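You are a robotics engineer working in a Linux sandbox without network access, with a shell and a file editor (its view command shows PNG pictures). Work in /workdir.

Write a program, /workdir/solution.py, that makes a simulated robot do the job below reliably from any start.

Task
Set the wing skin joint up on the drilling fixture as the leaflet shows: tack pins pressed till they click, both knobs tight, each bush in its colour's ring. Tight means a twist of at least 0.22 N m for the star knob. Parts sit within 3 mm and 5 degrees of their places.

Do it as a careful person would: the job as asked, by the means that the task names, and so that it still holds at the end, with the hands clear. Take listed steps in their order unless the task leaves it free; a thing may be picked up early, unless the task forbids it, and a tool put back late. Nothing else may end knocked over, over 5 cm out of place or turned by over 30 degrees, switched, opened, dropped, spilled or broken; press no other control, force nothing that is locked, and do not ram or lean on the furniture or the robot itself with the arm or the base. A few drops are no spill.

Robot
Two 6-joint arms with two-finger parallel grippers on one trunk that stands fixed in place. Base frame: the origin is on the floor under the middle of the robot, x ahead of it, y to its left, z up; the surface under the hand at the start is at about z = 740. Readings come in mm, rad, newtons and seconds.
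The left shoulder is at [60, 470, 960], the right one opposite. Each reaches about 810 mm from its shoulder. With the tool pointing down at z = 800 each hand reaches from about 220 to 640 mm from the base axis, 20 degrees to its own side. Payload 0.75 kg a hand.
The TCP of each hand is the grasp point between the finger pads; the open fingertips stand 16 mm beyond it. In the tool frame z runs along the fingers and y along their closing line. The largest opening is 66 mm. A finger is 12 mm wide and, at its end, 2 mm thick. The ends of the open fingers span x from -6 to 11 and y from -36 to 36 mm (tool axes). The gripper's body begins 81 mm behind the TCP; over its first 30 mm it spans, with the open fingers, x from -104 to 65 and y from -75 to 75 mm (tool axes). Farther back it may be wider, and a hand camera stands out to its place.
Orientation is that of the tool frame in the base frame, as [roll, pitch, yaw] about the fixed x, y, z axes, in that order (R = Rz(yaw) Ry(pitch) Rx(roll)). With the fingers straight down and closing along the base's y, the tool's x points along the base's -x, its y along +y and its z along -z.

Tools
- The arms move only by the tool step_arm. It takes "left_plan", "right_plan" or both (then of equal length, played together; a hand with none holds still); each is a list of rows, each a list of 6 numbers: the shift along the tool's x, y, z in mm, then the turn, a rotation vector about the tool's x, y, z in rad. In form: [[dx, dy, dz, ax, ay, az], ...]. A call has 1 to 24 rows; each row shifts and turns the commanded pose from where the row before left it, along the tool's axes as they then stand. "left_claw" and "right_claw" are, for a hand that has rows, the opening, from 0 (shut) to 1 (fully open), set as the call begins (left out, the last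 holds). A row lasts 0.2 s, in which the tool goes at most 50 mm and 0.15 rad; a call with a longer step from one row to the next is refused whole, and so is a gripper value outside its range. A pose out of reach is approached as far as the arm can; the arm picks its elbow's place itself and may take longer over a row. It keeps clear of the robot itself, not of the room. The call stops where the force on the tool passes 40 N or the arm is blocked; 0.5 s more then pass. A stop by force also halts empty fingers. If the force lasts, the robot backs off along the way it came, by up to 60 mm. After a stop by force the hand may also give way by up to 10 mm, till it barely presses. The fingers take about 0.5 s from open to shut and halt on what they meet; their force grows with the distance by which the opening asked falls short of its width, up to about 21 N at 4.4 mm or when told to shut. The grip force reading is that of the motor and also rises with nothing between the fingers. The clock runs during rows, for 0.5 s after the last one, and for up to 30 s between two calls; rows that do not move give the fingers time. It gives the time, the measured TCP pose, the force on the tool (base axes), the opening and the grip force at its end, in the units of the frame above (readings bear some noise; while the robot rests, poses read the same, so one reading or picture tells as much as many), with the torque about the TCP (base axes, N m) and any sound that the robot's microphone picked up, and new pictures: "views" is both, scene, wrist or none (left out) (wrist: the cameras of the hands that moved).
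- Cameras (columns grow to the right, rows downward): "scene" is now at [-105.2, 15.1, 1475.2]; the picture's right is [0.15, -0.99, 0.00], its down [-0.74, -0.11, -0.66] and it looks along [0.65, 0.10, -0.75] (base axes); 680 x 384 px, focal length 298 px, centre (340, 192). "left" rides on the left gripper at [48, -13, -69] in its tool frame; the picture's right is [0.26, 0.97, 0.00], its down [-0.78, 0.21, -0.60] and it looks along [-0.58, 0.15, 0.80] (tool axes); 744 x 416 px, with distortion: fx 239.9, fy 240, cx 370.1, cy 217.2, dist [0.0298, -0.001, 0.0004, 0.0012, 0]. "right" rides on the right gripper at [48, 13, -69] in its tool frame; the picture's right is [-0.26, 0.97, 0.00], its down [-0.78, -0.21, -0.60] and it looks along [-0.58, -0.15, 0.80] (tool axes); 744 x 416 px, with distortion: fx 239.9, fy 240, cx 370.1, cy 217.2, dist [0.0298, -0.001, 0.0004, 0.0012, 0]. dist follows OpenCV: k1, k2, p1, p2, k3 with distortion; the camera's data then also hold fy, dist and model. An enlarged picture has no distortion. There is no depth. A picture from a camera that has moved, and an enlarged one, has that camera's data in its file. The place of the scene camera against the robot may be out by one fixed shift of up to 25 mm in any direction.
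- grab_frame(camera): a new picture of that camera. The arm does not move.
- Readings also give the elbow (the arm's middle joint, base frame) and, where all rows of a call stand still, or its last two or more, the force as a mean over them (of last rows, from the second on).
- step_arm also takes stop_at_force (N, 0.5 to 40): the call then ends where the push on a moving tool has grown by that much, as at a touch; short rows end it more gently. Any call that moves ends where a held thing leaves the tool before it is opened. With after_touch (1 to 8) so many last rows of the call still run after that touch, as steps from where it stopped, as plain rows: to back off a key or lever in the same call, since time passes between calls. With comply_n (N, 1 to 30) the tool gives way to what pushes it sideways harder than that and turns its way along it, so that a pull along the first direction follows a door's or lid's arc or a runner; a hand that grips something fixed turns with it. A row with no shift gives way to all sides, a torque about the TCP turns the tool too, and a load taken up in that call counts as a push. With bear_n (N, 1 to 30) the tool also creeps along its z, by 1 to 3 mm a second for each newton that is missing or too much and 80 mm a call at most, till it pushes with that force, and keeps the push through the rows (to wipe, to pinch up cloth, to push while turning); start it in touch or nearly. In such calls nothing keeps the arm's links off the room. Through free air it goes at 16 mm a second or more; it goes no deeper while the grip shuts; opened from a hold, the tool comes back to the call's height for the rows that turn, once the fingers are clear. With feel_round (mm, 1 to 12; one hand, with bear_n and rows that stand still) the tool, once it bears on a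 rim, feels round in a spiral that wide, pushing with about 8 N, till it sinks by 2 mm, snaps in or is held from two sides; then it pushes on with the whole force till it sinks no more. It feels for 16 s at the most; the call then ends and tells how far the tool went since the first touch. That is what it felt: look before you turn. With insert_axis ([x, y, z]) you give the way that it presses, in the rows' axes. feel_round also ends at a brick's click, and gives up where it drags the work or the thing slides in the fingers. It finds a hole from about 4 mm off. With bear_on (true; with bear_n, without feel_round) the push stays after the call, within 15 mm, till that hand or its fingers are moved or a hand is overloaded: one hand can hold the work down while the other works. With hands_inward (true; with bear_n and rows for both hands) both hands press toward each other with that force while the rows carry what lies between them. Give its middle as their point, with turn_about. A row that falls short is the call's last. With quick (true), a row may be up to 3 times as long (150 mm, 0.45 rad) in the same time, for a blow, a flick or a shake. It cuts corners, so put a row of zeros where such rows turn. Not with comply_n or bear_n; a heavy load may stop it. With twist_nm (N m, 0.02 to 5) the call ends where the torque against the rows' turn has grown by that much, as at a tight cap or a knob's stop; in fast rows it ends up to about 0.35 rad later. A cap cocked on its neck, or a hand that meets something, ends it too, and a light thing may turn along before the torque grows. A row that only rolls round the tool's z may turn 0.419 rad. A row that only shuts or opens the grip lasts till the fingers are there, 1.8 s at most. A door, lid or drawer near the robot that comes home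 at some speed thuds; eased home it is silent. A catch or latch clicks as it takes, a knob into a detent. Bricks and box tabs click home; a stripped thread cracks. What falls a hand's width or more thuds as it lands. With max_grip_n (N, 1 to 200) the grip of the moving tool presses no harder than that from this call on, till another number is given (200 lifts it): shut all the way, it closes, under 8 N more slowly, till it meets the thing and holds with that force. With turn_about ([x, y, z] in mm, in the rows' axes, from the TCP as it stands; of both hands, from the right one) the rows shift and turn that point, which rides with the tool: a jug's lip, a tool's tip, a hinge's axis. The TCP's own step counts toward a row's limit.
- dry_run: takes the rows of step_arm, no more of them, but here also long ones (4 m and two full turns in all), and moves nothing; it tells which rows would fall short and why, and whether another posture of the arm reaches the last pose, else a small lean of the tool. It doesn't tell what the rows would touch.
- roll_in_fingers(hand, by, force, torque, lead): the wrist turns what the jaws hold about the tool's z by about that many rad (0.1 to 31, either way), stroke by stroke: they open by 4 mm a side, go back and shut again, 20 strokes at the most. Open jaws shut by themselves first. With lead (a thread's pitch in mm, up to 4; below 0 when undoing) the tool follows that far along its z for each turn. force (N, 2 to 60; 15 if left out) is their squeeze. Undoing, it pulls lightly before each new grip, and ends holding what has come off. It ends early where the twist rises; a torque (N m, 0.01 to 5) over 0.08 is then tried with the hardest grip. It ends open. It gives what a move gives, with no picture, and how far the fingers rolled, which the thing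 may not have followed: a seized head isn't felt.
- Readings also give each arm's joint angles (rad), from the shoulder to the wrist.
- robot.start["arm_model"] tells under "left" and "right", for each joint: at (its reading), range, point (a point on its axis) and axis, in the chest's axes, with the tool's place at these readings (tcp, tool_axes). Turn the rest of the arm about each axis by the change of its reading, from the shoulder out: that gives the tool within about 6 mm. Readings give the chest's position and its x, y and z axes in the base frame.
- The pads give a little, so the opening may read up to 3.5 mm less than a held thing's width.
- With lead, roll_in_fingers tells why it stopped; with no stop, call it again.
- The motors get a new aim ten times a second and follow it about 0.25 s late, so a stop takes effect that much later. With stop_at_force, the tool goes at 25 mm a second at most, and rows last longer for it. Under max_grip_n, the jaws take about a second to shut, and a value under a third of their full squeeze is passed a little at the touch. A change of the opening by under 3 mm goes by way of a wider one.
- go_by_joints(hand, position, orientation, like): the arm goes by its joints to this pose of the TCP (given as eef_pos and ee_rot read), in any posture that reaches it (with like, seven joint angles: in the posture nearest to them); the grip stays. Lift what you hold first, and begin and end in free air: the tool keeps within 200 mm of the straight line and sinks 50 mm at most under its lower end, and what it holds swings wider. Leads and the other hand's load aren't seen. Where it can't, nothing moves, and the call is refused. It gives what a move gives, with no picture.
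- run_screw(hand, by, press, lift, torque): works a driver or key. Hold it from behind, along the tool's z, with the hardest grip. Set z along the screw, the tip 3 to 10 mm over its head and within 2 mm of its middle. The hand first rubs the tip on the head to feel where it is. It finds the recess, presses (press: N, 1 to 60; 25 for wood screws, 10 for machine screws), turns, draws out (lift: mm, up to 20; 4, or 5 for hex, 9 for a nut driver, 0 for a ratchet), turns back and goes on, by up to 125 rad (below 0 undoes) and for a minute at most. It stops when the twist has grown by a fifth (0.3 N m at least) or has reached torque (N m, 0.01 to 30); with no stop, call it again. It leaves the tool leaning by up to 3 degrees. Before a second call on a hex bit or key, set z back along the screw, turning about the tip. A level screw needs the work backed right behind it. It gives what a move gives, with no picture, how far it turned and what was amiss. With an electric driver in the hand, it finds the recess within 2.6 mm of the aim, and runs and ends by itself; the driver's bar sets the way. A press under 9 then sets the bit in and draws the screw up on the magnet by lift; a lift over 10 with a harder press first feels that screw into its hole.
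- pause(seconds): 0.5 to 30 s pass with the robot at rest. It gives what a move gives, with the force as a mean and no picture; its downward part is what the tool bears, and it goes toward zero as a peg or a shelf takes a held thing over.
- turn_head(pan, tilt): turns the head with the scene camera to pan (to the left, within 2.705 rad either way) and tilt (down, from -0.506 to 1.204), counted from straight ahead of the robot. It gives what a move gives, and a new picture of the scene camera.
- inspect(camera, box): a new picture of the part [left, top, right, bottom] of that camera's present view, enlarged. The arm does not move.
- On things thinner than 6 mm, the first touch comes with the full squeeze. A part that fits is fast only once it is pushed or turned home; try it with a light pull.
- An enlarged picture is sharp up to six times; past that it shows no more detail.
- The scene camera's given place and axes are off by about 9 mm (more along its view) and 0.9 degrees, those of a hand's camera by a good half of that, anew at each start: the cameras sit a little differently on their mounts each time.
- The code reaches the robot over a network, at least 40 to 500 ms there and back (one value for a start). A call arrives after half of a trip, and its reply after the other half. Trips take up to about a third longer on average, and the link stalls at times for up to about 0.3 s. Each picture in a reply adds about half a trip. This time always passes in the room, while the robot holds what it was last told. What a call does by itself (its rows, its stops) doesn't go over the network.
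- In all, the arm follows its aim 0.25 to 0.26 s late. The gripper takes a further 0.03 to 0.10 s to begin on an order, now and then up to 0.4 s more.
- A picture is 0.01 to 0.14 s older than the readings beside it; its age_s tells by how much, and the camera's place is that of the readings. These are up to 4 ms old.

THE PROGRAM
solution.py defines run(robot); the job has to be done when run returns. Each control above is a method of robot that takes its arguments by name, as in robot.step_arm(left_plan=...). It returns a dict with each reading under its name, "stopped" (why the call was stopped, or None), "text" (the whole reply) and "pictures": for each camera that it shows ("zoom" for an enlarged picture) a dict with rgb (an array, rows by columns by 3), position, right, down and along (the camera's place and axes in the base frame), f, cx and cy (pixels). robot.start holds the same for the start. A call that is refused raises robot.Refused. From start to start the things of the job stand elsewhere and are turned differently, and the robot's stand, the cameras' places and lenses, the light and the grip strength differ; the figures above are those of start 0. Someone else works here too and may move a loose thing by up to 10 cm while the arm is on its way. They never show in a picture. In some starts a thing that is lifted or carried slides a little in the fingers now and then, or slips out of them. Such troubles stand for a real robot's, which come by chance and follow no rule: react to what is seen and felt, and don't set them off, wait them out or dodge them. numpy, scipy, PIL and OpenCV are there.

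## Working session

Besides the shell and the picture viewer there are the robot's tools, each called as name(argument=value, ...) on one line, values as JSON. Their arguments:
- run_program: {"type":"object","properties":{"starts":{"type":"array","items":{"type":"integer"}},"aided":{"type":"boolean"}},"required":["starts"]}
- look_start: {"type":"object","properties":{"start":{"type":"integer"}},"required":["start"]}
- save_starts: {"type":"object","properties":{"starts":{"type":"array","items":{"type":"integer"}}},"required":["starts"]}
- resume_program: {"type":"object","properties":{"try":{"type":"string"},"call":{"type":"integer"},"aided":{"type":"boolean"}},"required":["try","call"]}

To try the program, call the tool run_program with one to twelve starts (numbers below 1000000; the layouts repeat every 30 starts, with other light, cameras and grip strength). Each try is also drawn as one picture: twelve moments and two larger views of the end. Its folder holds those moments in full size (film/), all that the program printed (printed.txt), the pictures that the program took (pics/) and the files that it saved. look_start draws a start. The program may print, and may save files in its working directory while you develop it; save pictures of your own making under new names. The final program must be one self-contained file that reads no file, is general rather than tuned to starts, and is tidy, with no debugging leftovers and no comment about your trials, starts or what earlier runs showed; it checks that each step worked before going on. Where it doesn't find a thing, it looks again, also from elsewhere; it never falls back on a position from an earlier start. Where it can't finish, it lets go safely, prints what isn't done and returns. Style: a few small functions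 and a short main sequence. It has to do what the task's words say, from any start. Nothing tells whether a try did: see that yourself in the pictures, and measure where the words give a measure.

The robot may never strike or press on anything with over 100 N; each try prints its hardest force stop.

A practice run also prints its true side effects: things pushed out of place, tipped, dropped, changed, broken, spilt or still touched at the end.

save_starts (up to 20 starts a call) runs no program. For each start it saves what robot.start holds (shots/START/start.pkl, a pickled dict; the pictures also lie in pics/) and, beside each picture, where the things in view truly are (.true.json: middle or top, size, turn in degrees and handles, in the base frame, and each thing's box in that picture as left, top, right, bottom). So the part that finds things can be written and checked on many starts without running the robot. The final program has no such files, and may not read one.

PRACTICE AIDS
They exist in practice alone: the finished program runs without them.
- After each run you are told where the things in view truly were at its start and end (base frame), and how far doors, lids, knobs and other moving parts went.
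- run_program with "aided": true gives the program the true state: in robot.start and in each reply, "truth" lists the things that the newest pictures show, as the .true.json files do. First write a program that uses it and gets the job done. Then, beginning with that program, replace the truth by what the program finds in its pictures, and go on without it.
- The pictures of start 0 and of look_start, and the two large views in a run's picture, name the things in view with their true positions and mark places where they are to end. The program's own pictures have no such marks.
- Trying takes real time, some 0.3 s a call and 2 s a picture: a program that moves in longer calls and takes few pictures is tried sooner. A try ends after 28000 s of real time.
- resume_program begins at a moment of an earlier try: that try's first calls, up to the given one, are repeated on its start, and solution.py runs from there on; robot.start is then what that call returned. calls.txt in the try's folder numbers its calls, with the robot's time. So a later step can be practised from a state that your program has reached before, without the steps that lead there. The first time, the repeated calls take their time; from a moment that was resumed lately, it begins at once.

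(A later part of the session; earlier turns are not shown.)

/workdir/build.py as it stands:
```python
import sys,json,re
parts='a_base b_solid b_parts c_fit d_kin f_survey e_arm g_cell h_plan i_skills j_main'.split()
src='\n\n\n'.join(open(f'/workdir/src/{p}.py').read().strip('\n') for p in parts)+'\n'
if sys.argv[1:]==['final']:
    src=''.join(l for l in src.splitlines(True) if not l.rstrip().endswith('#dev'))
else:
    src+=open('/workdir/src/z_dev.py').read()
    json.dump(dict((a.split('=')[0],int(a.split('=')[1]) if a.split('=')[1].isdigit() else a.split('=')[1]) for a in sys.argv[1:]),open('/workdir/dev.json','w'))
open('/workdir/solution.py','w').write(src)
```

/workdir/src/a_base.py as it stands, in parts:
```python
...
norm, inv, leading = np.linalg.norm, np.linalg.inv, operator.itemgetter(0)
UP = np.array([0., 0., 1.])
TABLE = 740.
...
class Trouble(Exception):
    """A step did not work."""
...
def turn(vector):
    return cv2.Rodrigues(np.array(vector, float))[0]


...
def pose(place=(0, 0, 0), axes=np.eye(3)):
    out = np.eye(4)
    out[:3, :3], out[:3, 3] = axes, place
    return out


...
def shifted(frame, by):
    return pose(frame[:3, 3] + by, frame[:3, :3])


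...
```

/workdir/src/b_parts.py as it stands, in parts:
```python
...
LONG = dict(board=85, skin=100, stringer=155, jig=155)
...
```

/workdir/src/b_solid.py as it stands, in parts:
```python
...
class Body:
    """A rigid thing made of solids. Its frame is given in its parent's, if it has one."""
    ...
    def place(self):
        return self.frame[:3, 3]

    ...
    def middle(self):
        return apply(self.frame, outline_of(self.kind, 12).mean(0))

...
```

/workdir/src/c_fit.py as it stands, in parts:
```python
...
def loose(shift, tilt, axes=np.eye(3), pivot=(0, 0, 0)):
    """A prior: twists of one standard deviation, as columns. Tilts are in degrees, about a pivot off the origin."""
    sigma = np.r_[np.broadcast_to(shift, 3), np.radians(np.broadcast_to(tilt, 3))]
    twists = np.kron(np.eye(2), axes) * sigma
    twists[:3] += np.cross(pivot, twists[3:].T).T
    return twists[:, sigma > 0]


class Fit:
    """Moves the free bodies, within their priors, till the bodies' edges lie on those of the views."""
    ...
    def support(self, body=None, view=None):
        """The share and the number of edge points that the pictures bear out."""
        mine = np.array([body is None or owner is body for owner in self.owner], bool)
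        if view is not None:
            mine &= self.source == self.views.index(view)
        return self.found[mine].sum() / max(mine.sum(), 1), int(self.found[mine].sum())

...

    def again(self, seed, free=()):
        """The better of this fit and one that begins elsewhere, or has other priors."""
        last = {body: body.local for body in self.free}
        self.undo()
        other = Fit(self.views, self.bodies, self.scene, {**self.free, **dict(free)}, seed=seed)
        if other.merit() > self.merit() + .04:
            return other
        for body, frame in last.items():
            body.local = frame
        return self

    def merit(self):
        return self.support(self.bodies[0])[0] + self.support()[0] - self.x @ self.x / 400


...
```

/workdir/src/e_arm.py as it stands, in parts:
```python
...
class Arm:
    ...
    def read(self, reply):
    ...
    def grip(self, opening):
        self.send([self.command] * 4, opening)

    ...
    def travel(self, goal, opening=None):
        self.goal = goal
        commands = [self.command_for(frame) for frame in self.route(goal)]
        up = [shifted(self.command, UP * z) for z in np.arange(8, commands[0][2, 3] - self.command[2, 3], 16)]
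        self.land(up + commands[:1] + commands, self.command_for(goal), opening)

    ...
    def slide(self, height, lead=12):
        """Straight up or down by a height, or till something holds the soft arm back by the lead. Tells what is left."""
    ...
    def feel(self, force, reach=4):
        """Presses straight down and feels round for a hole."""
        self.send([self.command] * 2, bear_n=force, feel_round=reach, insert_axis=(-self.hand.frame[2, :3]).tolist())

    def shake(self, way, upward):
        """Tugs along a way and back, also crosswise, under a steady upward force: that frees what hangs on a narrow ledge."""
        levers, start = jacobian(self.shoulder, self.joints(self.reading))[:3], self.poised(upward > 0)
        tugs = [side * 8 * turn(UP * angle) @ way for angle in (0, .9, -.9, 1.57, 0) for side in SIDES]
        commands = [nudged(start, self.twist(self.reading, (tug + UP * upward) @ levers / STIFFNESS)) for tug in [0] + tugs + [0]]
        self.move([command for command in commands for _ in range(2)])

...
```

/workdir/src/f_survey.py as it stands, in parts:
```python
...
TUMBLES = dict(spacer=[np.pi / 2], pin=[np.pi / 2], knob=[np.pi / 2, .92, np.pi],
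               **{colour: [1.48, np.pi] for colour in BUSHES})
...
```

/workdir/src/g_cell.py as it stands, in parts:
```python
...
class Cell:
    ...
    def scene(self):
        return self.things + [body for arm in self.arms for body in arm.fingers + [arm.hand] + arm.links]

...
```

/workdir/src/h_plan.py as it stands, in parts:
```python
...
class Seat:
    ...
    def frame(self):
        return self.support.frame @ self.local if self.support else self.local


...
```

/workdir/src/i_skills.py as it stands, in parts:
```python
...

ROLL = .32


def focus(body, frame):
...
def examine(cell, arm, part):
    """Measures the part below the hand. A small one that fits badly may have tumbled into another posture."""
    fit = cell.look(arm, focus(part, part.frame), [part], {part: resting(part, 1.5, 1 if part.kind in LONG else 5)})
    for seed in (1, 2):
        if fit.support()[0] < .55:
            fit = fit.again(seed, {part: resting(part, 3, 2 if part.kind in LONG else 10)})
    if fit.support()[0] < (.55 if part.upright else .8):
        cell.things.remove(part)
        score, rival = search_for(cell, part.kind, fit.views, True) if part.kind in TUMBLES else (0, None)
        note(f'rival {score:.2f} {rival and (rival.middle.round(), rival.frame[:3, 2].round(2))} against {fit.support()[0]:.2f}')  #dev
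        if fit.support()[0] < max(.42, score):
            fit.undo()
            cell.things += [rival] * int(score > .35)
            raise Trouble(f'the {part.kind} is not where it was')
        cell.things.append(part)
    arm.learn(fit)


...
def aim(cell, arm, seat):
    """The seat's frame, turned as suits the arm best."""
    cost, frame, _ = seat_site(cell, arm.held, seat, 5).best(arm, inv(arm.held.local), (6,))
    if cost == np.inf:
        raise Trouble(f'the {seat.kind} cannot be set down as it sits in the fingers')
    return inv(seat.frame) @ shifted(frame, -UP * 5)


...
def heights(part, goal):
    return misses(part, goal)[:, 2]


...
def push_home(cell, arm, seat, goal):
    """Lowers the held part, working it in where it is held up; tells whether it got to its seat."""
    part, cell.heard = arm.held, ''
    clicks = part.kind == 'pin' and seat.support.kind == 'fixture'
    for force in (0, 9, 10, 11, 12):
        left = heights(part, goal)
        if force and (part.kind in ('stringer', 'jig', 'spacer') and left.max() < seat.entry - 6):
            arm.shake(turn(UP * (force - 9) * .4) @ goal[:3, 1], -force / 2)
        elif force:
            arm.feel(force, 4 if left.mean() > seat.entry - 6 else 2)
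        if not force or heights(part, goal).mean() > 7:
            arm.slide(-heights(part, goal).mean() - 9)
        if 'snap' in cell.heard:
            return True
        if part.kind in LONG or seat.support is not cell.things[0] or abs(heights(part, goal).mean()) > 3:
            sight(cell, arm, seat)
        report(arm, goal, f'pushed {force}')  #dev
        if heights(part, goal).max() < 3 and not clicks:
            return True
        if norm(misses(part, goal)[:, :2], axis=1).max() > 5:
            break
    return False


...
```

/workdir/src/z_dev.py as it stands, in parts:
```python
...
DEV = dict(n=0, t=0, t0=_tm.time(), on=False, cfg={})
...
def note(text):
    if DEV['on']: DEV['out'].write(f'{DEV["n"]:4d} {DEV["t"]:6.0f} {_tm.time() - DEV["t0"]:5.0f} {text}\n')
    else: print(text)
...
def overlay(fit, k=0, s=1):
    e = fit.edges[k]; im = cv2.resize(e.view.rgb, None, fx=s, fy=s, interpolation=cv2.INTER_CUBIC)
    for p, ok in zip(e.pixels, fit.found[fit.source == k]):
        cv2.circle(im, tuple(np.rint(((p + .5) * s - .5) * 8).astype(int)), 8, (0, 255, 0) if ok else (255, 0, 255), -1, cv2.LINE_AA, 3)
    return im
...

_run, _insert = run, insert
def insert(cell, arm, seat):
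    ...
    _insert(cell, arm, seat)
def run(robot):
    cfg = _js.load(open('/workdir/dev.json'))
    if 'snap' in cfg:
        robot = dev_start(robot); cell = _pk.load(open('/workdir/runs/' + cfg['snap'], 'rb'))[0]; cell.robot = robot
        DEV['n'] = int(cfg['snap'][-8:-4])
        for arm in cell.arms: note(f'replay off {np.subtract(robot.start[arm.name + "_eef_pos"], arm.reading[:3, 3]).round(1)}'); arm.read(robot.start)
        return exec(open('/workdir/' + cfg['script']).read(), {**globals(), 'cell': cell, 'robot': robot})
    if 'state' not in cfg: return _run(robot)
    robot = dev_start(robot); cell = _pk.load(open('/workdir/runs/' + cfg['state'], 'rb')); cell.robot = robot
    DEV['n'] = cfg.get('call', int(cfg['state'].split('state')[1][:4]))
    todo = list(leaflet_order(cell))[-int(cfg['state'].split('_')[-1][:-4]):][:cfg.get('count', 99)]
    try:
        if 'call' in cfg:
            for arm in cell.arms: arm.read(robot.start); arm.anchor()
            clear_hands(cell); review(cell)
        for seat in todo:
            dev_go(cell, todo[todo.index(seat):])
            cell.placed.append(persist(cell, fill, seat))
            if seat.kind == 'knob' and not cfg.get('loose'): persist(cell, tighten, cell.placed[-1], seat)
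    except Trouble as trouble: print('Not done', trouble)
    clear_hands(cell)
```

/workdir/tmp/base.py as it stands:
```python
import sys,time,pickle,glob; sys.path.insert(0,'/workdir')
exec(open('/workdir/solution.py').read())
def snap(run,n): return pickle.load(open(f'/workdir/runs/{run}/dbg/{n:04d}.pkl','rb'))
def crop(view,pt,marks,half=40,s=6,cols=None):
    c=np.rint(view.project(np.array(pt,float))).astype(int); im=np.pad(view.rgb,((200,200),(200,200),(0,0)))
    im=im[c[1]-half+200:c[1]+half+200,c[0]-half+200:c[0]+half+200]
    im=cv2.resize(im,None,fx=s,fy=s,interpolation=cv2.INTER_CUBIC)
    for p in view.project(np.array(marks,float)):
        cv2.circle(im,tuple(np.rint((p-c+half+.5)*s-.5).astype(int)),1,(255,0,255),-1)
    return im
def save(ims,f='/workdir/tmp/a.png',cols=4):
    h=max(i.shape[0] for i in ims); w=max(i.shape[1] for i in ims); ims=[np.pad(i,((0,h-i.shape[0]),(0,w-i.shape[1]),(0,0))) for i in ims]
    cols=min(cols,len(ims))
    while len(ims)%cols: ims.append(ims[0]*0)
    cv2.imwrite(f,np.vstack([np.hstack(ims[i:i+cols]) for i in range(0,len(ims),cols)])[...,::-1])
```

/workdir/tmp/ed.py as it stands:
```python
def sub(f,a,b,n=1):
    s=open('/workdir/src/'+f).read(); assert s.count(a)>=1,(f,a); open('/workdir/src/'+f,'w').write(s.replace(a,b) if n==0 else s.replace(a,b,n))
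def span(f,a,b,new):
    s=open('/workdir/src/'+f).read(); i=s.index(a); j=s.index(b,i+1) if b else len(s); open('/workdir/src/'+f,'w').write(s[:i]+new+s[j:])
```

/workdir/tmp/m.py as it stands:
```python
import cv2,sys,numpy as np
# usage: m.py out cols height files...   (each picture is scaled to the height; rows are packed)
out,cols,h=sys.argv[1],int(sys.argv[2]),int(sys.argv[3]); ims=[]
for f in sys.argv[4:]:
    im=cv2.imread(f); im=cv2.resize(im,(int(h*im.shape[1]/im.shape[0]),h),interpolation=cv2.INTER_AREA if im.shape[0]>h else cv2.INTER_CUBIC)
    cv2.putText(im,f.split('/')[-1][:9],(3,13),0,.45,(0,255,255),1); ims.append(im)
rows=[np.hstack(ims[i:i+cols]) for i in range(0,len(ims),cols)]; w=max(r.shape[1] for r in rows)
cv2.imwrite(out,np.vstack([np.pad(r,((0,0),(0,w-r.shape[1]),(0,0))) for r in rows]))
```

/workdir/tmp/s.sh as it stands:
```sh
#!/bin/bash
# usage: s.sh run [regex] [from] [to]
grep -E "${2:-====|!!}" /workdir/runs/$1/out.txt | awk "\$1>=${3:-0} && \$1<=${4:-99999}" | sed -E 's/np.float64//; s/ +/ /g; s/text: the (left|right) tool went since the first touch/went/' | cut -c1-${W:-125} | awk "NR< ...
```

View /workdir/tmp/a.png

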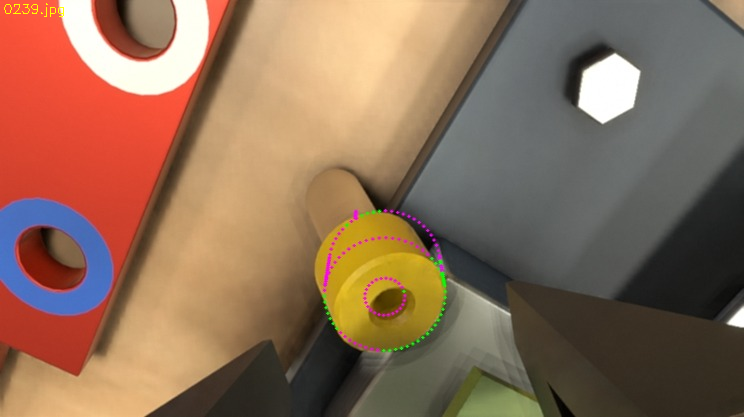

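```bash
cd /workdir && cat > tmp/t1.py <<'E'
exec(open('/workdir/tmp/base.py').read())
ims=[]
for tilt,pv in ((8,30),(12,30),(15,35)):
  for seed in (0,1,2):
    cell,views,bodies,free=snap('034_start10',239); part=bodies[0]
    fit=Fit(views,bodies,cell.scene(),{**free,part:loose((3,3,1),(tilt,tilt,0),pivot=UP*pv)},seed=seed)
    print(tilt,seed,fit.support(),part.middle.round(1),part.place.round(1),part.frame[:3,2].round(2),round(fit.merit(),2))
    if seed==0: ims.append(overlay(fit))
save(ims,cols=2)
E
OMP_NUM_THREADS=1 python tmp/t1.py
```

```text
8 0 (np.float64(0.3493150684931507), 51) [ 457.  -203.6  770.8] [ 458.4 -200.5  740.4] [-0.05 -0.1   0.99] 0.7
8 1 (np.float64(0.35443037974683544), 56) [ 457.2 -203.5  771. ] [ 456.3 -203.   740.4] [ 0.03 -0.01  1.  ] 0.71
8 2 (np.float64(0.35172413793103446), 51) [ 457.  -203.6  770.8] [ 458.3 -200.6  740.3] [-0.04 -0.1   0.99] 0.7
12 0 (np.float64(0.3448275862068966), 50) [ 457.  -203.6  770.9] [ 458.5 -200.5  740.4] [-0.05 -0.1   0.99] 0.69
12 1 (np.float64(0.35443037974683544), 56) [ 457.2 -203.5  771. ] [ 456.3 -203.   740.3] [ 0.03 -0.02  1.  ] 0.71
12 2 (np.float64(0.7158469945355191), 131) [ 458.1 -205.7  769.4] [ 456.8 -215.1  740.3] [0.04 0.31 0.95] 1.42
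15 0 (np.float64(0.35172413793103446), 51) [ 457.  -203.5  770.9] [ 458.7 -200.2  740.4] [-0.06 -0.11  0.99] 0.7
15 1 (np.float64(0.36075949367088606), 57) [ 457.1 -203.5  771. ] [ 456.1 -203.1  740.4] [ 0.03 -0.01  1.  ] 0.72
15 2 (np.float64(0.9037433155080213), 169) [ 458.2 -206.1  769.4] [ 458.  -216.8  740.7] [0.01 0.35 0.94] 1.8
```

View /workdir/tmp/a.png

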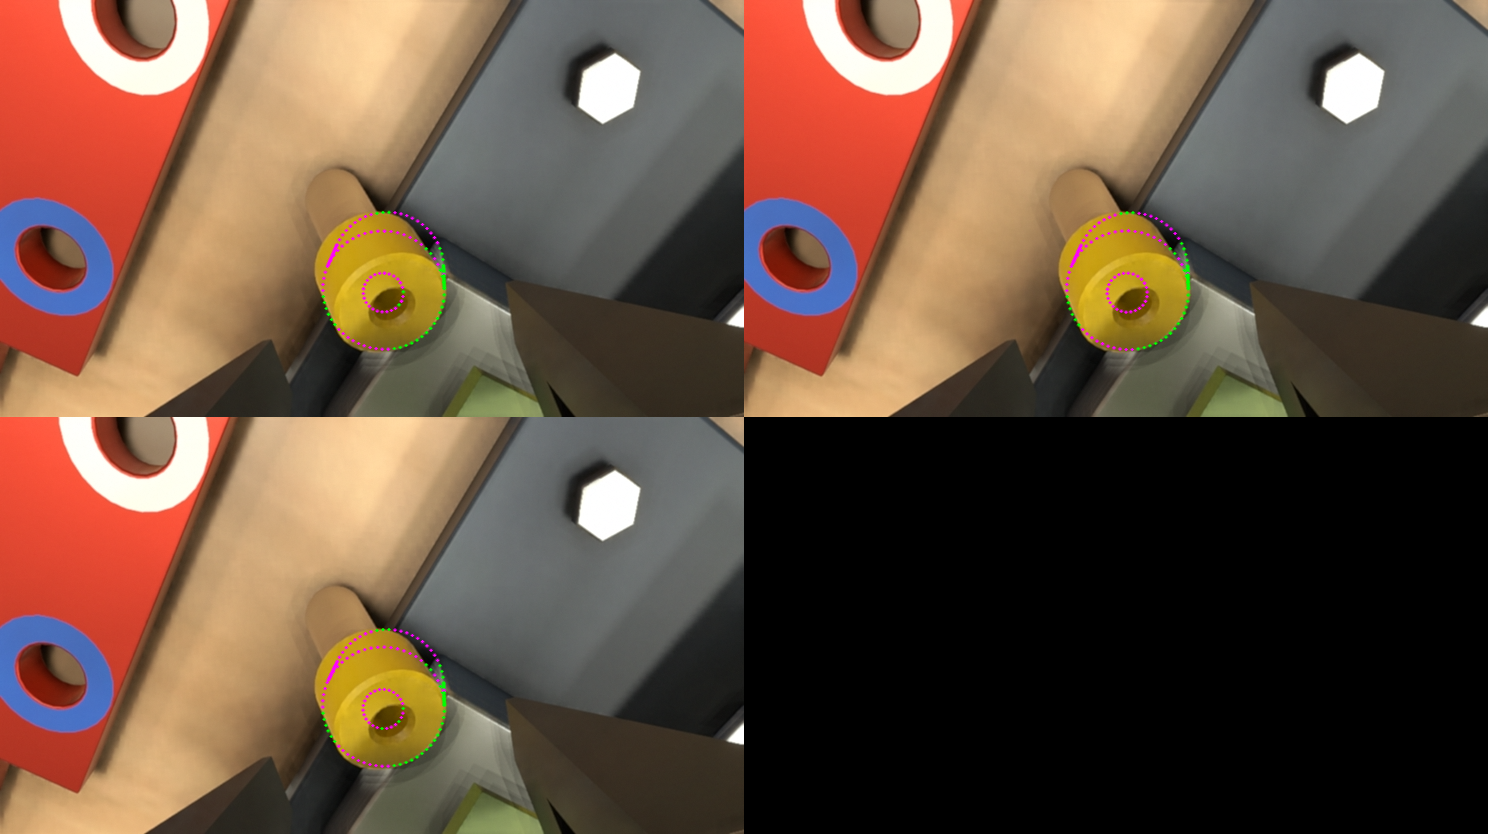

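```bash
cd /workdir && cat tmp/ed.py && cat > tmp/e.py <<'E'
exec(open('/workdir/tmp/ed.py').read())
sub('src/c_fit.py','''    def again(self, seed, free=()):
        """The better of this fit and one that begins elsewhere, or has other priors."""''','''    def again(self, seed, free=(), margin=.04):
        """This fit, unless one that begins elsewhere, or has other priors, is better by a margin."""''')
sub('src/c_fit.py','self.merit() + .04:','self.merit() + margin:')
sub('src/i_skills.py','''A small one that fits badly may have tumbled into another posture."""''','''A small one that fits badly may lean on something, or have tumbled."""''')
sub('src/i_skills.py','''    if fit.support()[0] < (.55 if part.upright else .8):
        cell.things.remove(part)
''','''    enough = .55 if part.upright else .8
    for seed in range(3, 24):
        if fit.support()[0] < enough and part.kind in TUMBLES:
            fit = fit.again(seed, {part: loose((3, 3, 1.5), 15, pivot=part.middle - part.place)}, .3)
    if fit.support()[0] < enough:
        cell.things.remove(part)
''')
span('src/i_skills.py','''    for force in (0, 9, 10, 11, 12):''','''        if 'snap' in cell.heard:''','''    for tries in range(16 if part.kind == 'stringer' else 5):
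        left = heights(part, goal)
        may_wedge = part.kind == 'stringer' and left.max() + seat.local[2, 3] > STUD_STEP - 3
        if may_wedge or tries and part.kind in ('stringer', 'jig', 'spacer') and left.max() < seat.entry - 6:
            arm.shake(turn(UP * (tries - 1) * .4) @ goal[:3, 1], -min(3.5 + tries / 2, 8))
        elif tries:
            arm.feel(8 + min(tries, 4), 4 if left.mean() > seat.entry - 6 else 2)
        if not may_wedge and (not tries or heights(part, goal).mean() > 7):
            arm.slide(-heights(part, goal).mean() - 9)
''')
sub('src/i_skills.py',"f'pushed {force}'","f'pushed {tries}'")
sub('src/i_skills.py','ROLL = .32\n','ROLL = .32\nSTUD_STEP = 72  # a bar that is pushed down past this step on the studs may hang by one end and wedge\n')
E
python tmp/e.py; sed -n '/^def push_home/,/^def insert/p' src/i_skills.py
```

```text
def sub(f,a,b,n=1):
    s=open('/workdir/src/'+f).read(); assert s.count(a)>=1,(f,a); open('/workdir/src/'+f,'w').write(s.replace(a,b) if n==0 else s.replace(a,b,n))
def span(f,a,b,new):
    s=open('/workdir/src/'+f).read(); i=s.index(a); j=s.index(b,i+1) if b else len(s); open('/workdir/src/'+f,'w').write(s[:i]+new+s[j:])
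def push_home(cell, arm, seat, goal):
    """Lowers the held part, working it in where it is held up; tells whether it got to its seat."""
    part, cell.heard = arm.held, ''
    clicks = part.kind == 'pin' and seat.support.kind == 'fixture'
    for force in (0, 9, 10, 11, 12):
        left = heights(part, goal)
        if force and (part.kind in ('stringer', 'jig', 'spacer') and left.max() < seat.entry - 6):
            arm.shake(turn(UP * (force - 9) * .4) @ goal[:3, 1], -force / 2)
        elif force:
            arm.feel(force, 4 if left.mean() > seat.entry - 6 else 2)
        if not force or heights(part, goal).mean() > 7:
            arm.slide(-heights(part, goal).mean() - 9)
        if 'snap' in cell.heard:
            return True
        if part.kind in LONG or seat.support is not cell.things[0] or abs(heights(part, goal).mean()) > 3:
            sight(cell, arm, seat)
        report(arm, goal, f'pushed {force}')  #dev
        if heights(part, goal).max() < 3 and not clicks:
            return True
        if norm(misses(part, goal)[:, :2], axis=1).max() > 5:
            break
    return False


def insert(cell, arm, seat):Traceback (most recent call last):
  File "/workdir/tmp/e.py", line 2, in <module>
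    sub('src/c_fit.py','''    def again(self, seed, free=()):
    ~~~^^^^^^^^^^^^^^^^^^^^^^^^^^^^^^^^^^^^^^^^^^^^^^^^^^^^^^
            """The better of this fit and one that begins elsewhere, or has other priors."""''','''    def again(self, seed, free=(), margin=.04):
            ^^^^^^^^^^^^^^^^^^^^^^^^^^^^^^^^^^^^^^^^^^^^^^^^^^^^^^^^^^^^^^^^^^^^^^^^^^^^^^^^^^^^^^^^^^^^^^^^^^^^^^^^^^^^^^^^^^^^^^^^^^^^^^^^^^^^^^
            """This fit, unless one that begins elsewhere, or has other priors, is better by a margin."""''')
            ^^^^^^^^^^^^^^^^^^^^^^^^^^^^^^^^^^^^^^^^^^^^^^^^^^^^^^^^^^^^^^^^^^^^^^^^^^^^^^^^^^^^^^^^^^^^^^^^^
  File "<string>", line 2, in sub
FileNotFoundError: [Errno 2] No such file or directory: '/workdir/src/src/c_fit.py'
```

```bash
cd /workdir && sed -i "s#'src/#'#g" tmp/e.py && python tmp/e.py && python - <<'E'
exec(open('/workdir/tmp/ed.py').read())
span('z_dev.py','_run, _insert = run, insert','def run(robot):','''_run, _insert, _persist = run, insert, persist
def insert(cell, arm, seat):
    drops = DEV.setdefault('drops', [d.split(':') for d in DEV['cfg'].get('drop', '').split(',')])
    drop = next((d for d in drops if d[0] == arm.held.kind), None)
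    if drop and seat.support is cell.things[0]:
        drops.remove(drop); over = int(drop[1]); part = arm.held; rnd = np.random.default_rng(DEV['n'] + DEV['cfg'].get('seed', 0))
        spot = seat.frame[:3, 3] + np.r_[rnd.uniform(-1, 1, 2) * 35, 0] if over else part.place * (1, 1, 0) + np.r_[rnd.uniform(-1, 1, 2) * 25, TABLE]
        hand = arm.hand.frame if not over else seat.frame @ aim(cell, arm, seat) @ inv(part.local)
        hand = hand @ pose(axes=turn((rnd.uniform(-.15, .15), rnd.uniform(-.25, .05), 0)))
        arm.travel(shifted(hand, spot + UP * (over + 60) - (hand @ part.local)[:3, 3]))
        arm.grip(66); arm.grip(0); arm.goal = arm.home
        raise Trouble(f'dev drop {part.kind} at {part.place.round()}')
    _insert(cell, arm, seat)
def persist(cell, step, *arguments):
    try: return _persist(cell, step, *arguments)
    except Trouble as trouble:
        if 'drop' not in DEV['cfg'] or step not in (fill, tighten) or arguments[-1].kind in LONG: raise
        note('!! GAVE UP'); print('gave up', arguments[-1].kind, trouble)
        return Body(arguments[-1].kind, arguments[-1].frame)
''')
E
python build.py drop=knob:0,yellow:0,blue:10,white:10 && python -c "import solution"
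```

```text
(no output)
```

run_program(starts=[3,4,5,10])

```text
start 3: the program ran to its end; ended at 469 s after 188 calls; force stops 0; side effects: none; picture: runs/036_start3/film.png
truly, at the start (base frame, mm): backing board middle [316.0, 325.0, 748.0], turned -87.0 degrees; skin panel middle [525.0, 303.0, 752.0], turned 154.0 degrees; skin panel middle [595.0, 546.0, 752.0], turned 1.0 degrees; primed splice stringer middle [312.0, 43.0, 752.0], turned -85.0 degrees; drill jig bar middle [466.0, -216.0, 746.0], turned 0.0 degrees; blue slip bush middle [575.0, -476.0, 761.0], turned -38.0 degrees; blue slip bush middle [369.0, -277.0, 761.0], turned -102.0 degrees; yellow slip bush middle [685.0, -168.0, 761.0], turned -92.0 degrees; yellow slip bush middle [708.0, -374.0, 761.0], turned 111.0 degrees; white slip bush middle [284.0, -359.0, 761.0], turned 116.0 degrees; white slip bush middle [590.0, -156.0, 761.0], turned 28.0 degrees; brass spacer middle [403.0, -69.0, 752.0], turned -118.0 degrees; brass spacer middle [282.0, -277.0, 752.0], turned 67.0 degrees; copper tack pin middle [423.0, -320.0, 784.0], turned -90.0 degrees; copper tack pin middle [423.0, -370.0, 784.0], turned -90.0 degrees; copper tack pin middle [469.0, -320.0, 784.0], turned -90.0 degrees
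truly, at the end (base frame, mm): backing board middle [499.0, 40.0, 760.0], turned -90.0 degrees; skin panel middle [461.0, 40.0, 780.0], turned 90.0 degrees; skin panel middle [538.0, 40.0, 780.0], turned -90.0 degrees; primed splice stringer middle [485.0, -22.0, 784.0], turned -102.0 degrees; drill jig bar middle [466.0, -216.0, 746.0], turned 0.0 degrees; blue slip bush middle [575.0, -476.0, 761.0], turned -38.0 degrees; blue slip bush middle [369.0, -277.0, 761.0], turned -102.0 degrees; yellow slip bush middle [685.0, -168.0, 761.0], turned -92.0 degrees; yellow slip bush middle [708.0, -374.0, 761.0], turned 111.0 degrees; white slip bush middle [284.0, -359.0, 761.0], turned 116.0 degrees; white slip bush middle [590.0, -156.0, 761.0], turned 28.0 degrees; brass spacer middle [403.0, -69.0, 752.0], turned -118.0 degrees; brass spacer middle [282.0, -277.0, 752.0], turned 67.0 degrees; copper tack pin middle [423.0, -320.0, 784.0], turned -90.0 degrees; copper tack pin middle [423.0, -370.0, 784.0], turned -90.0 degrees; copper tack pin middle [469.0, -320.0, 784.0], turned -90.0 degrees
Not done: stringer, pin, pin, pin, pin, spacer, spacer, jig, knob, knob, yellow, yellow, blue, blue, white, white (the stringer is out of reach).

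start 4: the program ran to its end; ended at 3155 s after 1191 calls; force stops 0; side effects: none; picture: runs/036_start4/film.png
truly, at the start (base frame, mm): backing board middle [352.0, 341.0, 748.0], turned -96.0 degrees; skin panel middle [581.0, 358.0, 752.0], turned 169.0 degrees; skin panel middle [483.0, 539.0, 752.0], turned -180.0 degrees; primed splice stringer middle [349.0, 30.0, 752.0], turned -102.0 degrees; drill jig bar middle [471.0, -199.0, 746.0], turned 1.0 degrees; blue slip bush middle [340.0, -285.0, 761.0], turned 124.0 degrees; blue slip bush middle [623.0, -25.0, 761.0], turned 1.0 degrees; yellow slip bush middle [297.0, -348.0, 761.0], turned -165.0 degrees; yellow slip bush middle [739.0, -287.0, 761.0], turned -172.0 degrees; white slip bush middle [386.0, -298.0, 761.0], turned 125.0 degrees; white slip bush middle [537.0, -475.0, 761.0], turned -58.0 degrees; brass spacer middle [393.0, -437.0, 752.0], turned -72.0 degrees; brass spacer middle [380.0, -358.0, 752.0], turned 36.0 degrees; copper tack pin middle [449.0, -323.0, 784.0], turned -90.0 degrees; copper tack pin middle [448.0, -373.0, 784.0], turned -90.0 degrees; copper tack pin middle [495.0, -324.0, 784.0], turned -90.0 degrees
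truly, at the end (base frame, mm): backing board middle [500.0, 39.0, 760.0], turned -90.0 degrees; skin panel middle [462.0, 40.0, 780.0], turned 90.0 degrees; skin panel middle [538.0, 40.0, 780.0], turned -90.0 degrees; primed splice stringer middle [500.0, 40.0, 784.0], turned -90.0 degrees; drill jig bar middle [501.0, 39.0, 806.0], turned 90.0 degrees; blue slip bush middle [485.0, 90.0, 805.0], turned -129.0 degrees; blue slip bush middle [459.0, 88.0, 794.0], turned -19.0 degrees; yellow slip bush middle [485.0, -10.0, 805.0], turned -125.0 degrees; yellow slip bush middle [517.0, 90.0, 805.0], turned -157.0 degrees; white slip bush middle [517.0, 40.0, 805.0], turned -144.0 degrees; white slip bush middle [485.0, 39.0, 805.0], turned -172.0 degrees; brass spacer middle [500.0, 194.0, 788.0], turned 48.0 degrees; brass spacer middle [501.0, -115.0, 788.0], turned 93.0 degrees; copper tack pin middle [479.0, -60.0, 788.0], turned -33.0 degrees; copper tack pin middle [521.0, 140.0, 788.0], turned -17.0 degrees; copper tack pin middle [479.0, 140.0, 788.0], turned 31.0 degrees
gave up blue the fallen blue cannot be grasped

start 5: the program ran to its end; ended at 2856 s after 1068 calls; force stops 0; side effects: none; picture: runs/036_start5/film.png
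truly, at the start (base frame, mm): backing board middle [377.0, 367.0, 748.0], turned -72.0 degrees; skin panel middle [573.0, 306.0, 752.0], turned 3.0 degrees; skin panel middle [587.0, 440.0, 752.0], turned -8.0 degrees; primed splice stringer middle [344.0, 64.0, 752.0], turned -81.0 degrees; drill jig bar middle [450.0, -197.0, 746.0], turned 5.0 degrees; blue slip bush middle [297.0, -421.0, 761.0], turned -35.0 degrees; blue slip bush middle [640.0, -124.0, 761.0], turned -56.0 degrees; yellow slip bush middle [534.0, -277.0, 761.0], turned 156.0 degrees; yellow slip bush middle [631.0, -278.0, 761.0], turned 80.0 degrees; white slip bush middle [675.0, -317.0, 761.0], turned -73.0 degrees; white slip bush middle [757.0, -346.0, 761.0], turned -14.0 degrees; brass spacer middle [429.0, -486.0, 752.0], turned 126.0 degrees; brass spacer middle [609.0, -456.0, 752.0], turned 4.0 degrees; copper tack pin middle [423.0, -320.0, 784.0], turned -90.0 degrees; copper tack pin middle [423.0, -370.0, 784.0], turned -90.0 degrees; copper tack pin middle [469.0, -320.0, 784.0], turned -90.0 degrees
truly, at the end (base frame, mm): backing board middle [501.0, 39.0, 760.0], turned -90.0 degrees; skin panel middle [538.0, 40.0, 780.0], turned -90.0 degrees; skin panel middle [462.0, 40.0, 780.0], turned 90.0 degrees; primed splice stringer middle [500.0, 40.0, 784.0], turned -90.0 degrees; drill jig bar middle [500.0, 40.0, 806.0], turned 90.0 degrees; blue slip bush middle [516.0, -9.0, 805.0], turned -66.0 degrees; blue slip bush middle [484.0, 90.0, 805.0], turned -67.0 degrees; yellow slip bush middle [534.0, -277.0, 761.0], turned 156.0 degrees; yellow slip bush middle [646.0, -270.0, 749.0], turned 145.0 degrees; white slip bush middle [484.0, 40.0, 805.0], turned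 -103.0 degrees; white slip bush middle [769.0, -328.0, 749.0], turned -5.0 degrees; brass spacer middle [500.0, 194.0, 788.0], turned -149.0 degrees; brass spacer middle [500.0, -115.0, 788.0], turned 46.0 degrees; copper tack pin middle [479.0, -60.0, 789.0], turned -50.0 degrees; copper tack pin middle [521.0, -60.0, 789.0], turned -32.0 degrees; copper tack pin middle [479.0, 140.0, 789.0], turned 31.0 degrees
gave up yellow the fallen yellow cannot be grasped
gave up yellow the fallen yellow cannot be grasped
gave up white the fallen white cannot be grasped

start 10: the program ran to its end; ended at 5984 s after 2146 calls; force stops 3, the hardest at 59 N; side effects: none; picture: runs/036_start10/film.png
truly, at the start (base frame, mm): backing board middle [323.0, 248.0, 748.0], turned -87.0 degrees; skin panel middle [499.0, 225.0, 752.0], turned 9.0 degrees; skin panel middle [482.0, 443.0, 752.0], turned -76.0 degrees; primed splice stringer middle [324.0, -41.0, 752.0], turned -90.0 degrees; drill jig bar middle [466.0, -266.0, 746.0], turned 0.0 degrees; blue slip bush middle [592.0, 8.0, 761.0], turned 75.0 degrees; blue slip bush middle [398.0, -505.0, 761.0], turned 127.0 degrees; yellow slip bush middle [478.0, -199.0, 761.0], turned -11.0 degrees; yellow slip bush middle [494.0, -501.0, 761.0], turned -77.0 degrees; white slip bush middle [393.0, -95.0, 761.0], turned -18.0 degrees; white slip bush middle [707.0, -279.0, 761.0], turned 51.0 degrees; brass spacer middle [302.0, -370.0, 752.0], turned -55.0 degrees; brass spacer middle [667.0, -151.0, 752.0], turned 91.0 degrees; copper tack pin middle [479.0, -359.0, 784.0], turned -86.0 degrees; copper tack pin middle [482.0, -409.0, 784.0], turned -86.0 degrees; copper tack pin middle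 [525.0, -356.0, 784.0], turned -86.0 degrees
truly, at the end (base frame, mm): backing board middle [500.0, -11.0, 760.0], turned 90.0 degrees; skin panel middle [462.0, -10.0, 780.0], turned 90.0 degrees; skin panel middle [539.0, -10.0, 780.0], turned -90.0 degrees; primed splice stringer middle [500.0, -10.0, 784.0], turned -90.0 degrees; drill jig bar middle [500.0, -10.0, 806.0], turned 90.0 degrees; blue slip bush middle [485.0, 39.0, 805.0], turned 122.0 degrees; blue slip bush middle [517.0, -60.0, 805.0], turned 126.0 degrees; yellow slip bush middle [485.0, -60.0, 805.0], turned -28.0 degrees; yellow slip bush middle [517.0, 40.0, 805.0], turned -120.0 degrees; white slip bush middle [503.0, -28.0, 821.0], turned -13.0 degrees; white slip bush middle [707.0, -279.0, 761.0], turned 51.0 degrees; brass spacer middle [500.0, -165.0, 788.0], turned -77.0 degrees; brass spacer middle [500.0, 145.0, 788.0], turned -176.0 degrees; copper tack pin middle [521.0, -110.0, 789.0], turned -78.0 degrees; copper tack pin middle [479.0, -110.0, 789.0], turned -62.0 degrees; copper tack pin middle [479.0, 90.0, 788.0], turned -120.0 degrees
gave up knob the fallen knob cannot be grasped
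gave up knob the knob is not seen on its stud
gave up knob the fallen knob cannot be grasped
gave up white the fallen white cannot be grasped
gave up white the fallen white cannot be grasped
```

```bash
cd /workdir; echo "-- 3"; N=40 W=130 bash tmp/s.sh 036_start3 '====|!!|find|@' 125 190 | head -30; for s in 4 5 10; do echo "-- $s"; grep -E '====|!!|find|rival' runs/036_start$s/out.txt | awk '/dev drop/{on=1} on' | sed -E 's/np.float64//; s/array//g; s/ +/ /g; s/the //g' | awk '{$2="";$3="";print}' | awk '{k=$0; sub(/^ *[0-9]+ +/,"",k); if(!(k in seen)){print}; seen[k]=1}' | cut -c1-110 | head -42; done
```

```text
-- 3
 140 350 289 @ pushed 0 s -1.1 l [-0.8 -1. ] z [9.9 9.4] roll 0.02 0.00 F [ 2. -0.3 11.3]
 144 356 298 @ pushed 1 s -0.5 l [-0.3 -0.1] z [ 0.1 -0.1] roll 0.01 0.00 F [-9.3 -8.9 6.3]
 150 364 307 ==== stringer [305. 45. 740.] -> [493. 41. 772.] cost 2.1 ('left', (25.0), 20)
 165 402 340 !! the stringer is not seen in the fingers
 173 424 358 find stringer 0.93 (array([503.5, -27.8, 745.3]), array([0., 0., 1.]))
 173 424 365 ==== stringer [504. -28. 740.] -> [493. 41. 772.] cost inf None
 173 424 365 !! the stringer is out of reach
 176 424 380 ==== stringer [504. -28. 740.] -> [493. 41. 772.] cost inf None
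 176 424 380 !! the stringer is out of reach
 179 424 394 ==== stringer [504. -28. 740.] -> [493. 41. 772.] cost inf None
 179 424 394 !! the stringer is out of reach
 182 424 408 ==== stringer [504. -28. 740.] -> [493. 41. 772.] cost inf None
 182 424 408 !! the stringer is out of reach
 185 424 422 ==== stringer [504. -28. 740.] -> [493. 41. 772.] cost inf None
 185 424 422 !! the stringer is out of reach
-- 4
570   !! dev drop knob at [ 372. -435. 800.]
584   find knob 0.41 (([ 408.5, -455. , 755.7]), ([0., 0., 1.]))
584   ==== knob [ 408. -455. 740.] -> [ 507. -127. 819.] cost 0.6 ('right', (5.0), 53)
587   rival 0.39 (([ 407., -454., 759.]), ([ 0.87, -0.5 , -0.03])) against 0.23
587   !! knob is not where it was
595   ==== knob [ 394. -446. 760.] -> [342. -2. 740.] cost 9.2 ('right', (45.0), 53)
598   rival 0.47 (([ 407., -452., 759.]), ([ 0.86, -0.51, 0. ])) against 0.72
617   ==== knob [345. -2. 740.] -> [ 507. -127. 819.] cost 0.2 ('right', (5.0), 53)
644   ==== tighten lean 0.0
729   ==== knob [322. 467. 740.] -> [507. 183. 819.] cost 0.5 ('left', (1.0), 53)
841   ==== yellow [ 302. -359. 740.] -> [491. -22. 783.] cost 2.7 ('right', (20.0), 36)
855   !! dev drop yellow at [ 317. -334. 800.]
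864   find yellow 0.63 (([ 282.6, -332.2, 749.5]), ([-1. , -0.02, 0.07]))
864   ==== yellow [ 313. -332. 747.] -> [342. -37. 747.] cost 4.0 ('right', (90.0), 36)
885   ==== yellow [344. -39. 745.] -> [342. -2. 740.] cost 5.0 ('left', (50.0), 36)
908   ==== yellow [342. -4. 740.] -> [491. -22. 783.] cost 1.0 ('right', (20.0), 36)
914   rival 0.25 (([342., -14., 771.]), ([0., 0., 1.])) against 0.45
949   ==== yellow [ 746. -299. 740.] -> [523. 78. 783.] cost 8.2 ('right', (45.0), 36)
975   ==== blue [ 473. -545. 740.] -> [491. 78. 783.] cost 5.5 ('right', (45.0), 36)
989   !! dev drop blue at [470. 77. 848.]
1000   find blue 0.25 (([454. , 73.5, 801.5]), ([0.49, 0.86, 0.1 ]))
1000   ==== blue [ 346. -296. 740.] -> [491. 78. 783.] cost 6.1 ('right', (45.0), 36)
1028   find blue 0.40 (([456.3, 73.2, 801.5]), ([-0.02, 1. , 0.09]))
1028   !! fallen blue cannot be grasped
1050   !! GAVE UP
1050   ==== white [ 543. -487. 740.] -> [491. 28. 783.] cost 2.6 ('right', (30.0), 36)
1062   !! dev drop white at [459. 1. 850.]
1071   find white 0.70 (([472.2, 2.5, 820.4]), ([ 1. , -0.01, 0.08]))
1071   ==== white [442. 3. 818.] -> [372. 93. 747.] cost 19.8 ('left', (135.0), 29)
1076   rival 0.26 (([486., 3., 821.]), ([-0.99, -0.06, 0.16])) against 0.69
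1076   ==== white [455. 2. 790.] -> [372. 93. 747.] cost 11.0 ('left', (65.0), 29)
1096   ==== white [372. 93. 747.] -> [342. -2. 740.] cost 4.6 ('right', (50.0), 36)
1122   ==== white [340. -4. 740.] -> [491. 28. 783.] cost 0.7 ('left', (15.0), 36)
1128   rival 0.53 (([347., 8., 771.]), ([0., 0., 1.])) against 0.08
1128   !! white is not where it was
1137   ==== white [346. 7. 740.] -> [491. 28. 783.] cost 0.7 ('left', (15.0), 36)
1161   ==== white [ 392. -310. 740.] -> [523. 28. 783.] cost 6.4 ('right', (45.0), 36)
-- 5
507   !! dev drop knob at [ 476. -490. 798.]
521   find knob 0.53 (([ 492.1, -493.6, 758.1]), ([ 0.75, -0.12, 0.65]))
521   ==== knob [ 481. -492. 748.] -> [336. 6. 740.] cost 2.7 ('right', (30.0), 53)
524   rival 0.51 (([ 493., -493., 758.]), ([ 0.78, -0.18, 0.6 ])) against 0.61
532   !! right arm stopped: stopped in row 1 (right hand): held thing left tool; commanded pose is now measure
542   find knob 0.81 (([ 498.3, -496.8, 755.7]), ([0., 0., 1.]))
542   ==== knob [ 498. -497. 740.] -> [ 498. -119. 819.] cost 0.4 ('right', (10.0), 53)
566   ==== tighten lean 0.0
659   ==== knob [468. 588. 740.] -> [503. 191. 819.] cost 0.2 ('left', (1.0), 53)
672   !! left arm stopped: stopped in row 6 (left hand): held thing left tool; commanded pose is now measured 
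681   find knob 0.57 (([449.1, 604.1, 757.8]), ([-0.69, -0.38, 0.62]))
681   ==== knob [460. 610. 748.] -> [336. 6. 740.] cost 4.0 ('left', (40.0), 53)
684   rival 0.50 (([449., 602., 757.]), ([-0.74, -0.29, 0.61])) against 0.65
702   ==== knob [333. 5. 740.] -> [503. 191. 819.] cost 0.1 ('left', (1.0), 53)
705   rival 0.55 (([343., -2., 756.]), ([0., 0., 1.])) against 0.09
705   !! knob is not where it was
713   ==== knob [342. -2. 740.] -> [503. 191. 819.] cost 0.2 ('left', (1.0), 53)
819   ==== yellow [ 626. -284. 740.] -> [484. -14. 783.] cost 1.1 ('right', (20.0), 36)
834   !! dev drop yellow at [ 631. -297. 790.]
843   find yellow 0.69 (([ 647.2, -270.2, 749.6]), ([0.48, 0.87, 0.11]))
843   !! fallen yellow cannot be grasped
858   !! GAVE UP
876   ==== blue [ 638. -131. 740.] -> [486. 86. 783.] cost 4.1 ('right', (45.0), 36)
892   !! dev drop blue at [475. 51. 841.]
900   find blue 0.72 (([472.8, 52.4, 843.1]), ([0.01, 0. , 1. ]))
900   ==== blue [473. 52. 812.] -> [486. 86. 783.] cost 0.5 ('left', (15.0), 36)
924   ==== blue [ 290. -424. 740.] -> [516. -14. 783.] cost 4.1 ('right', (25.0), 36)
951   ==== white [ 670. -325. 740.] -> [485. 36. 783.] cost 2.1 ('right', (30.0), 36)
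964   !! dev drop white at [449. 68. 841.]
974   find white 0.61 (([348.3, 176.2, 749.7]), ([-0.99, 0.08, 0.08]))
974   ==== white [379. 174. 747.] -> [336. 6. 740.] cost 7.3 ('left', (50.0), 36)
977   rival 0.48 (([349., 175., 750.]), ([-1. , 0.06, 0.06])) against 0.70
995   ==== white [336. -0. 740.] -> [485. 36. 783.] cost 0.7 ('left', (15.0), 36)
1018   ==== white [ 750. -354. 740.] -> [517. 36. 783.] cost 5.7 ('right', (45.0), 36)
1046   find white 0.24 (([ 766.5, -326. , 749.3]), ([-0.89, -0.44, 0.09]))
1049   find white 0.36 (([ 767.9, -331.1, 749.4]), ([0.14, 0.99, 0.08]))
1049   !! fallen white cannot be grasped
-- 10
510   !! dev drop knob at [ 275. -495. 801.]
521   find knob 0.72 (([ 350.4, -535.2, 749.8]), ([-0., 0., -1.]))
521   !! fallen knob cannot be grasped
536   !! GAVE UP
536   ==== tighten lean 0.0
674   !! knob does not get tight
1006   !! knob is not seen on its stud
1834   ==== yellow [ 457. -203. 740.] -> [465. -69. 783.] cost 0.6 ('right', (15.0), 36)
1839   ==== yellow [ 458. -217. 742.] -> [465. -69. 783.] cost 2.3 ('right', (25.0), 36)
1852   !! dev drop yellow at [ 434. -198. 799.]
1861   find yellow 0.59 (([ 355.4, -155.1, 749.5]), ([0.99, 0.01, 0.14]))
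1861   ==== yellow [ 325. -155. 745.] -> [291. -14. 747.] cost 1.4 ('right', (90.0), 29)
1864   rival 0.51 (([ 356., -155., 750.]), ([ 0.99, -0. , 0.16])) against 0.76
1881   ==== yellow [289. -14. 744.] -> [316. 11. 740.] cost 6.9 ('left', (60.0), 36)
1886   rival 0.34 (([310., 8., 748.]), ([0.72, 0.69, 0.13])) against 0.70
1904   ==== yellow [317. 11. 740.] -> [465. -69. 783.] cost 0.5 ('right', (15.0), 36)
1910   rival 0.38 (([321., 1., 771.]), ([0., 0., 1.])) against 0.52
1923   !! yellow has swung round in fingers
1948   ==== yellow [319. 18. 740.] -> [465. -69. 783.] cost 0.5 ('right', (15.0), 36)
1976   ==== yellow [ 474. -511. 740.] -> [497. 31. 783.] cost 4.8 ('right', (40.0), 36)
2003   ==== blue [393. 278. 740.] -> [465. 31. 783.] cost 1.0 ('left', (15.0), 36)
2018   !! dev drop blue at [492. 47. 846.]
2027   find blue 0.47 (([492.2, 46.3, 842.9]), ([ 0.02, -0. , 1. ]))
2027   ==== blue [492. 46. 812.] -> [465. 31. 783.] cost 0.8 ('left', (20.0), 36)
2049   ==== blue [ 378. -514. 740.] -> [497. -69. 783.] cost 1.6 ('right', (20.0), 36)
2076   ==== white [ 373. -104. 740.] -> [465. -19. 783.] cost 1.4 ('right', (25.0), 36)
2088   !! dev drop white at [487. -10. 848.]
2100   find white 0.38 (([488.1, -45.2, 821.7]), ([-0.12, -0.99, 0.02]))
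2100   ==== white [492. -15. 821.] -> [316. -44. 747.] cost 29.9 ('left', (135.0), 36)
2109   !! fingers met something above white
2116   !! fallen white cannot be grasped
```

```bash
cd /workdir && for r in runs/02[89]_* runs/03[146]_*; do awk -v r=${r#runs/} '/====/{k=$5" "$6$7$8; c=$1; n++} /left the tool|not seen in the f|swung|missed|not come up|not stayed/ && /!!/{s=$0; sub(/.*!! /,"",s); sub(/; the comm.*/,"",s); sub(/the [a-z]+ arm stopped: stopped in /,"",s); out=out "\n   " $1 " (+" $1-c ") " k " " substr(s,1,40)} END{print r, n " carries" out}' $r/out.txt; done; python tmp/m.py tmp/a.png 1 417 runs/036_start3/dbg/0165.jpg; N=30 W=150 bash tmp/s.sh 036_start3 . 150 173 | grep -v "check\|settle"
```

```text
028_start10 22 carries
028_start6 24 carries
   171 (+12) skin [493.229.740.] row 9 (left hand): the held thing left t
028_start7 23 carries
028_start9 23 carries
029_start11 28 carries
   232 (+28) pin [423.-299. the pin has not stayed in its seat
029_start12 23 carries
   60 (+11) board [301.377.740.] row 11 (left hand): the held thing left 
   77 (+9) board [370.371.740.] row 6 (left hand): the held thing left t
   146 (+11) skin [621.314.740.] row 8 (left hand): the held thing left t
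   266 (+25) pin [474.-292. the pin has not stayed in its seat
   327 (+26) pin [472.-341. the pin has not stayed in its seat
029_start13 14 carries
   226 (+33) pin [496.-232. the pin has not stayed in its seat
029_start16 8 carries
031_start10 12 carries
   301 (+27) pin [505.-365. the pin is not seen in the fingers
031_start12 35 carries
   791 (+13) yellow [561.-235. row 1 (right hand): the held thing left 
031_start13 30 carries
   479 (+13) jig [327.-6.740.] row 6 (left hand): the held thing left t
031_start16 29 carries
034_start0 29 carries
034_start1 27 carries
034_start10 10 carries
034_start2 26 carries
   109 (+12) skin [441.406.740.] row 21 (left hand): the held thing left 
   129 (+12) skin [467.353.740.] row 10 (left hand): the held thing left 
   575 (+12) knob [437.538.740.] row 6 (left hand): the held thing left t
036_start10 40 carries
   79 (+7) board [304.239.740.] the fingers missed the board
   1923 (+19) yellow [317.11.740.] the yellow has swung round in the finger
036_start3 9 carries
   165 (+15) stringer [305.45.740.] the stringer is not seen in the fingers
036_start4 40 carries
   105 (+7) skin [589.346.740.] the fingers missed the skin
036_start5 33 carries
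   532 (+11) knob [481.-492. row 1 (right hand): the held thing left 
   672 (+13) knob [468.588.740.] row 6 (left hand): the held thing left t
   1032 (+14) white [750.-354. row 1 (right hand): the held thing left 
 150 364 306 look skin 0.96/571 fixture 0.87/534 skin 0.99/334 |x| 0.9
 150 364 306 released skin 0.96 off [-0.394 0.21 -0.059 -0.003 0.003 -0. ]
 150 364 307 ==== stringer [305. 45. 740.] -> [493. 41. 772.] cost 2.1 ('left', (25.0), 20)
 153 372 312 look stringer 0.67/179 |x| 3.1
 159 391 322 pick width 3.7 miss [ 0.632 0.08 0.041 0.005 -0.006 0.003]
 165 402 336 look stringer 0.17/99 fixture 0.63/135 skin 0.57/46 skin 0.88/486 |x| 3.8
 165 402 337 again ((0.22123893805309736), 125)
 165 402 337 again ((0.22123893805309736), 125)
 165 402 338 again ((0.22123893805309736), 125)
 165 402 339 again ((0.22123893805309736), 125)
 165 402 339 again ((0.22123893805309736), 125)
 165 402 340 again ((0.22123893805309736), 125)
 165 402 340 again ((0.22123893805309736), 125)
 165 402 340 !! the stringer is not seen in the fingers
```

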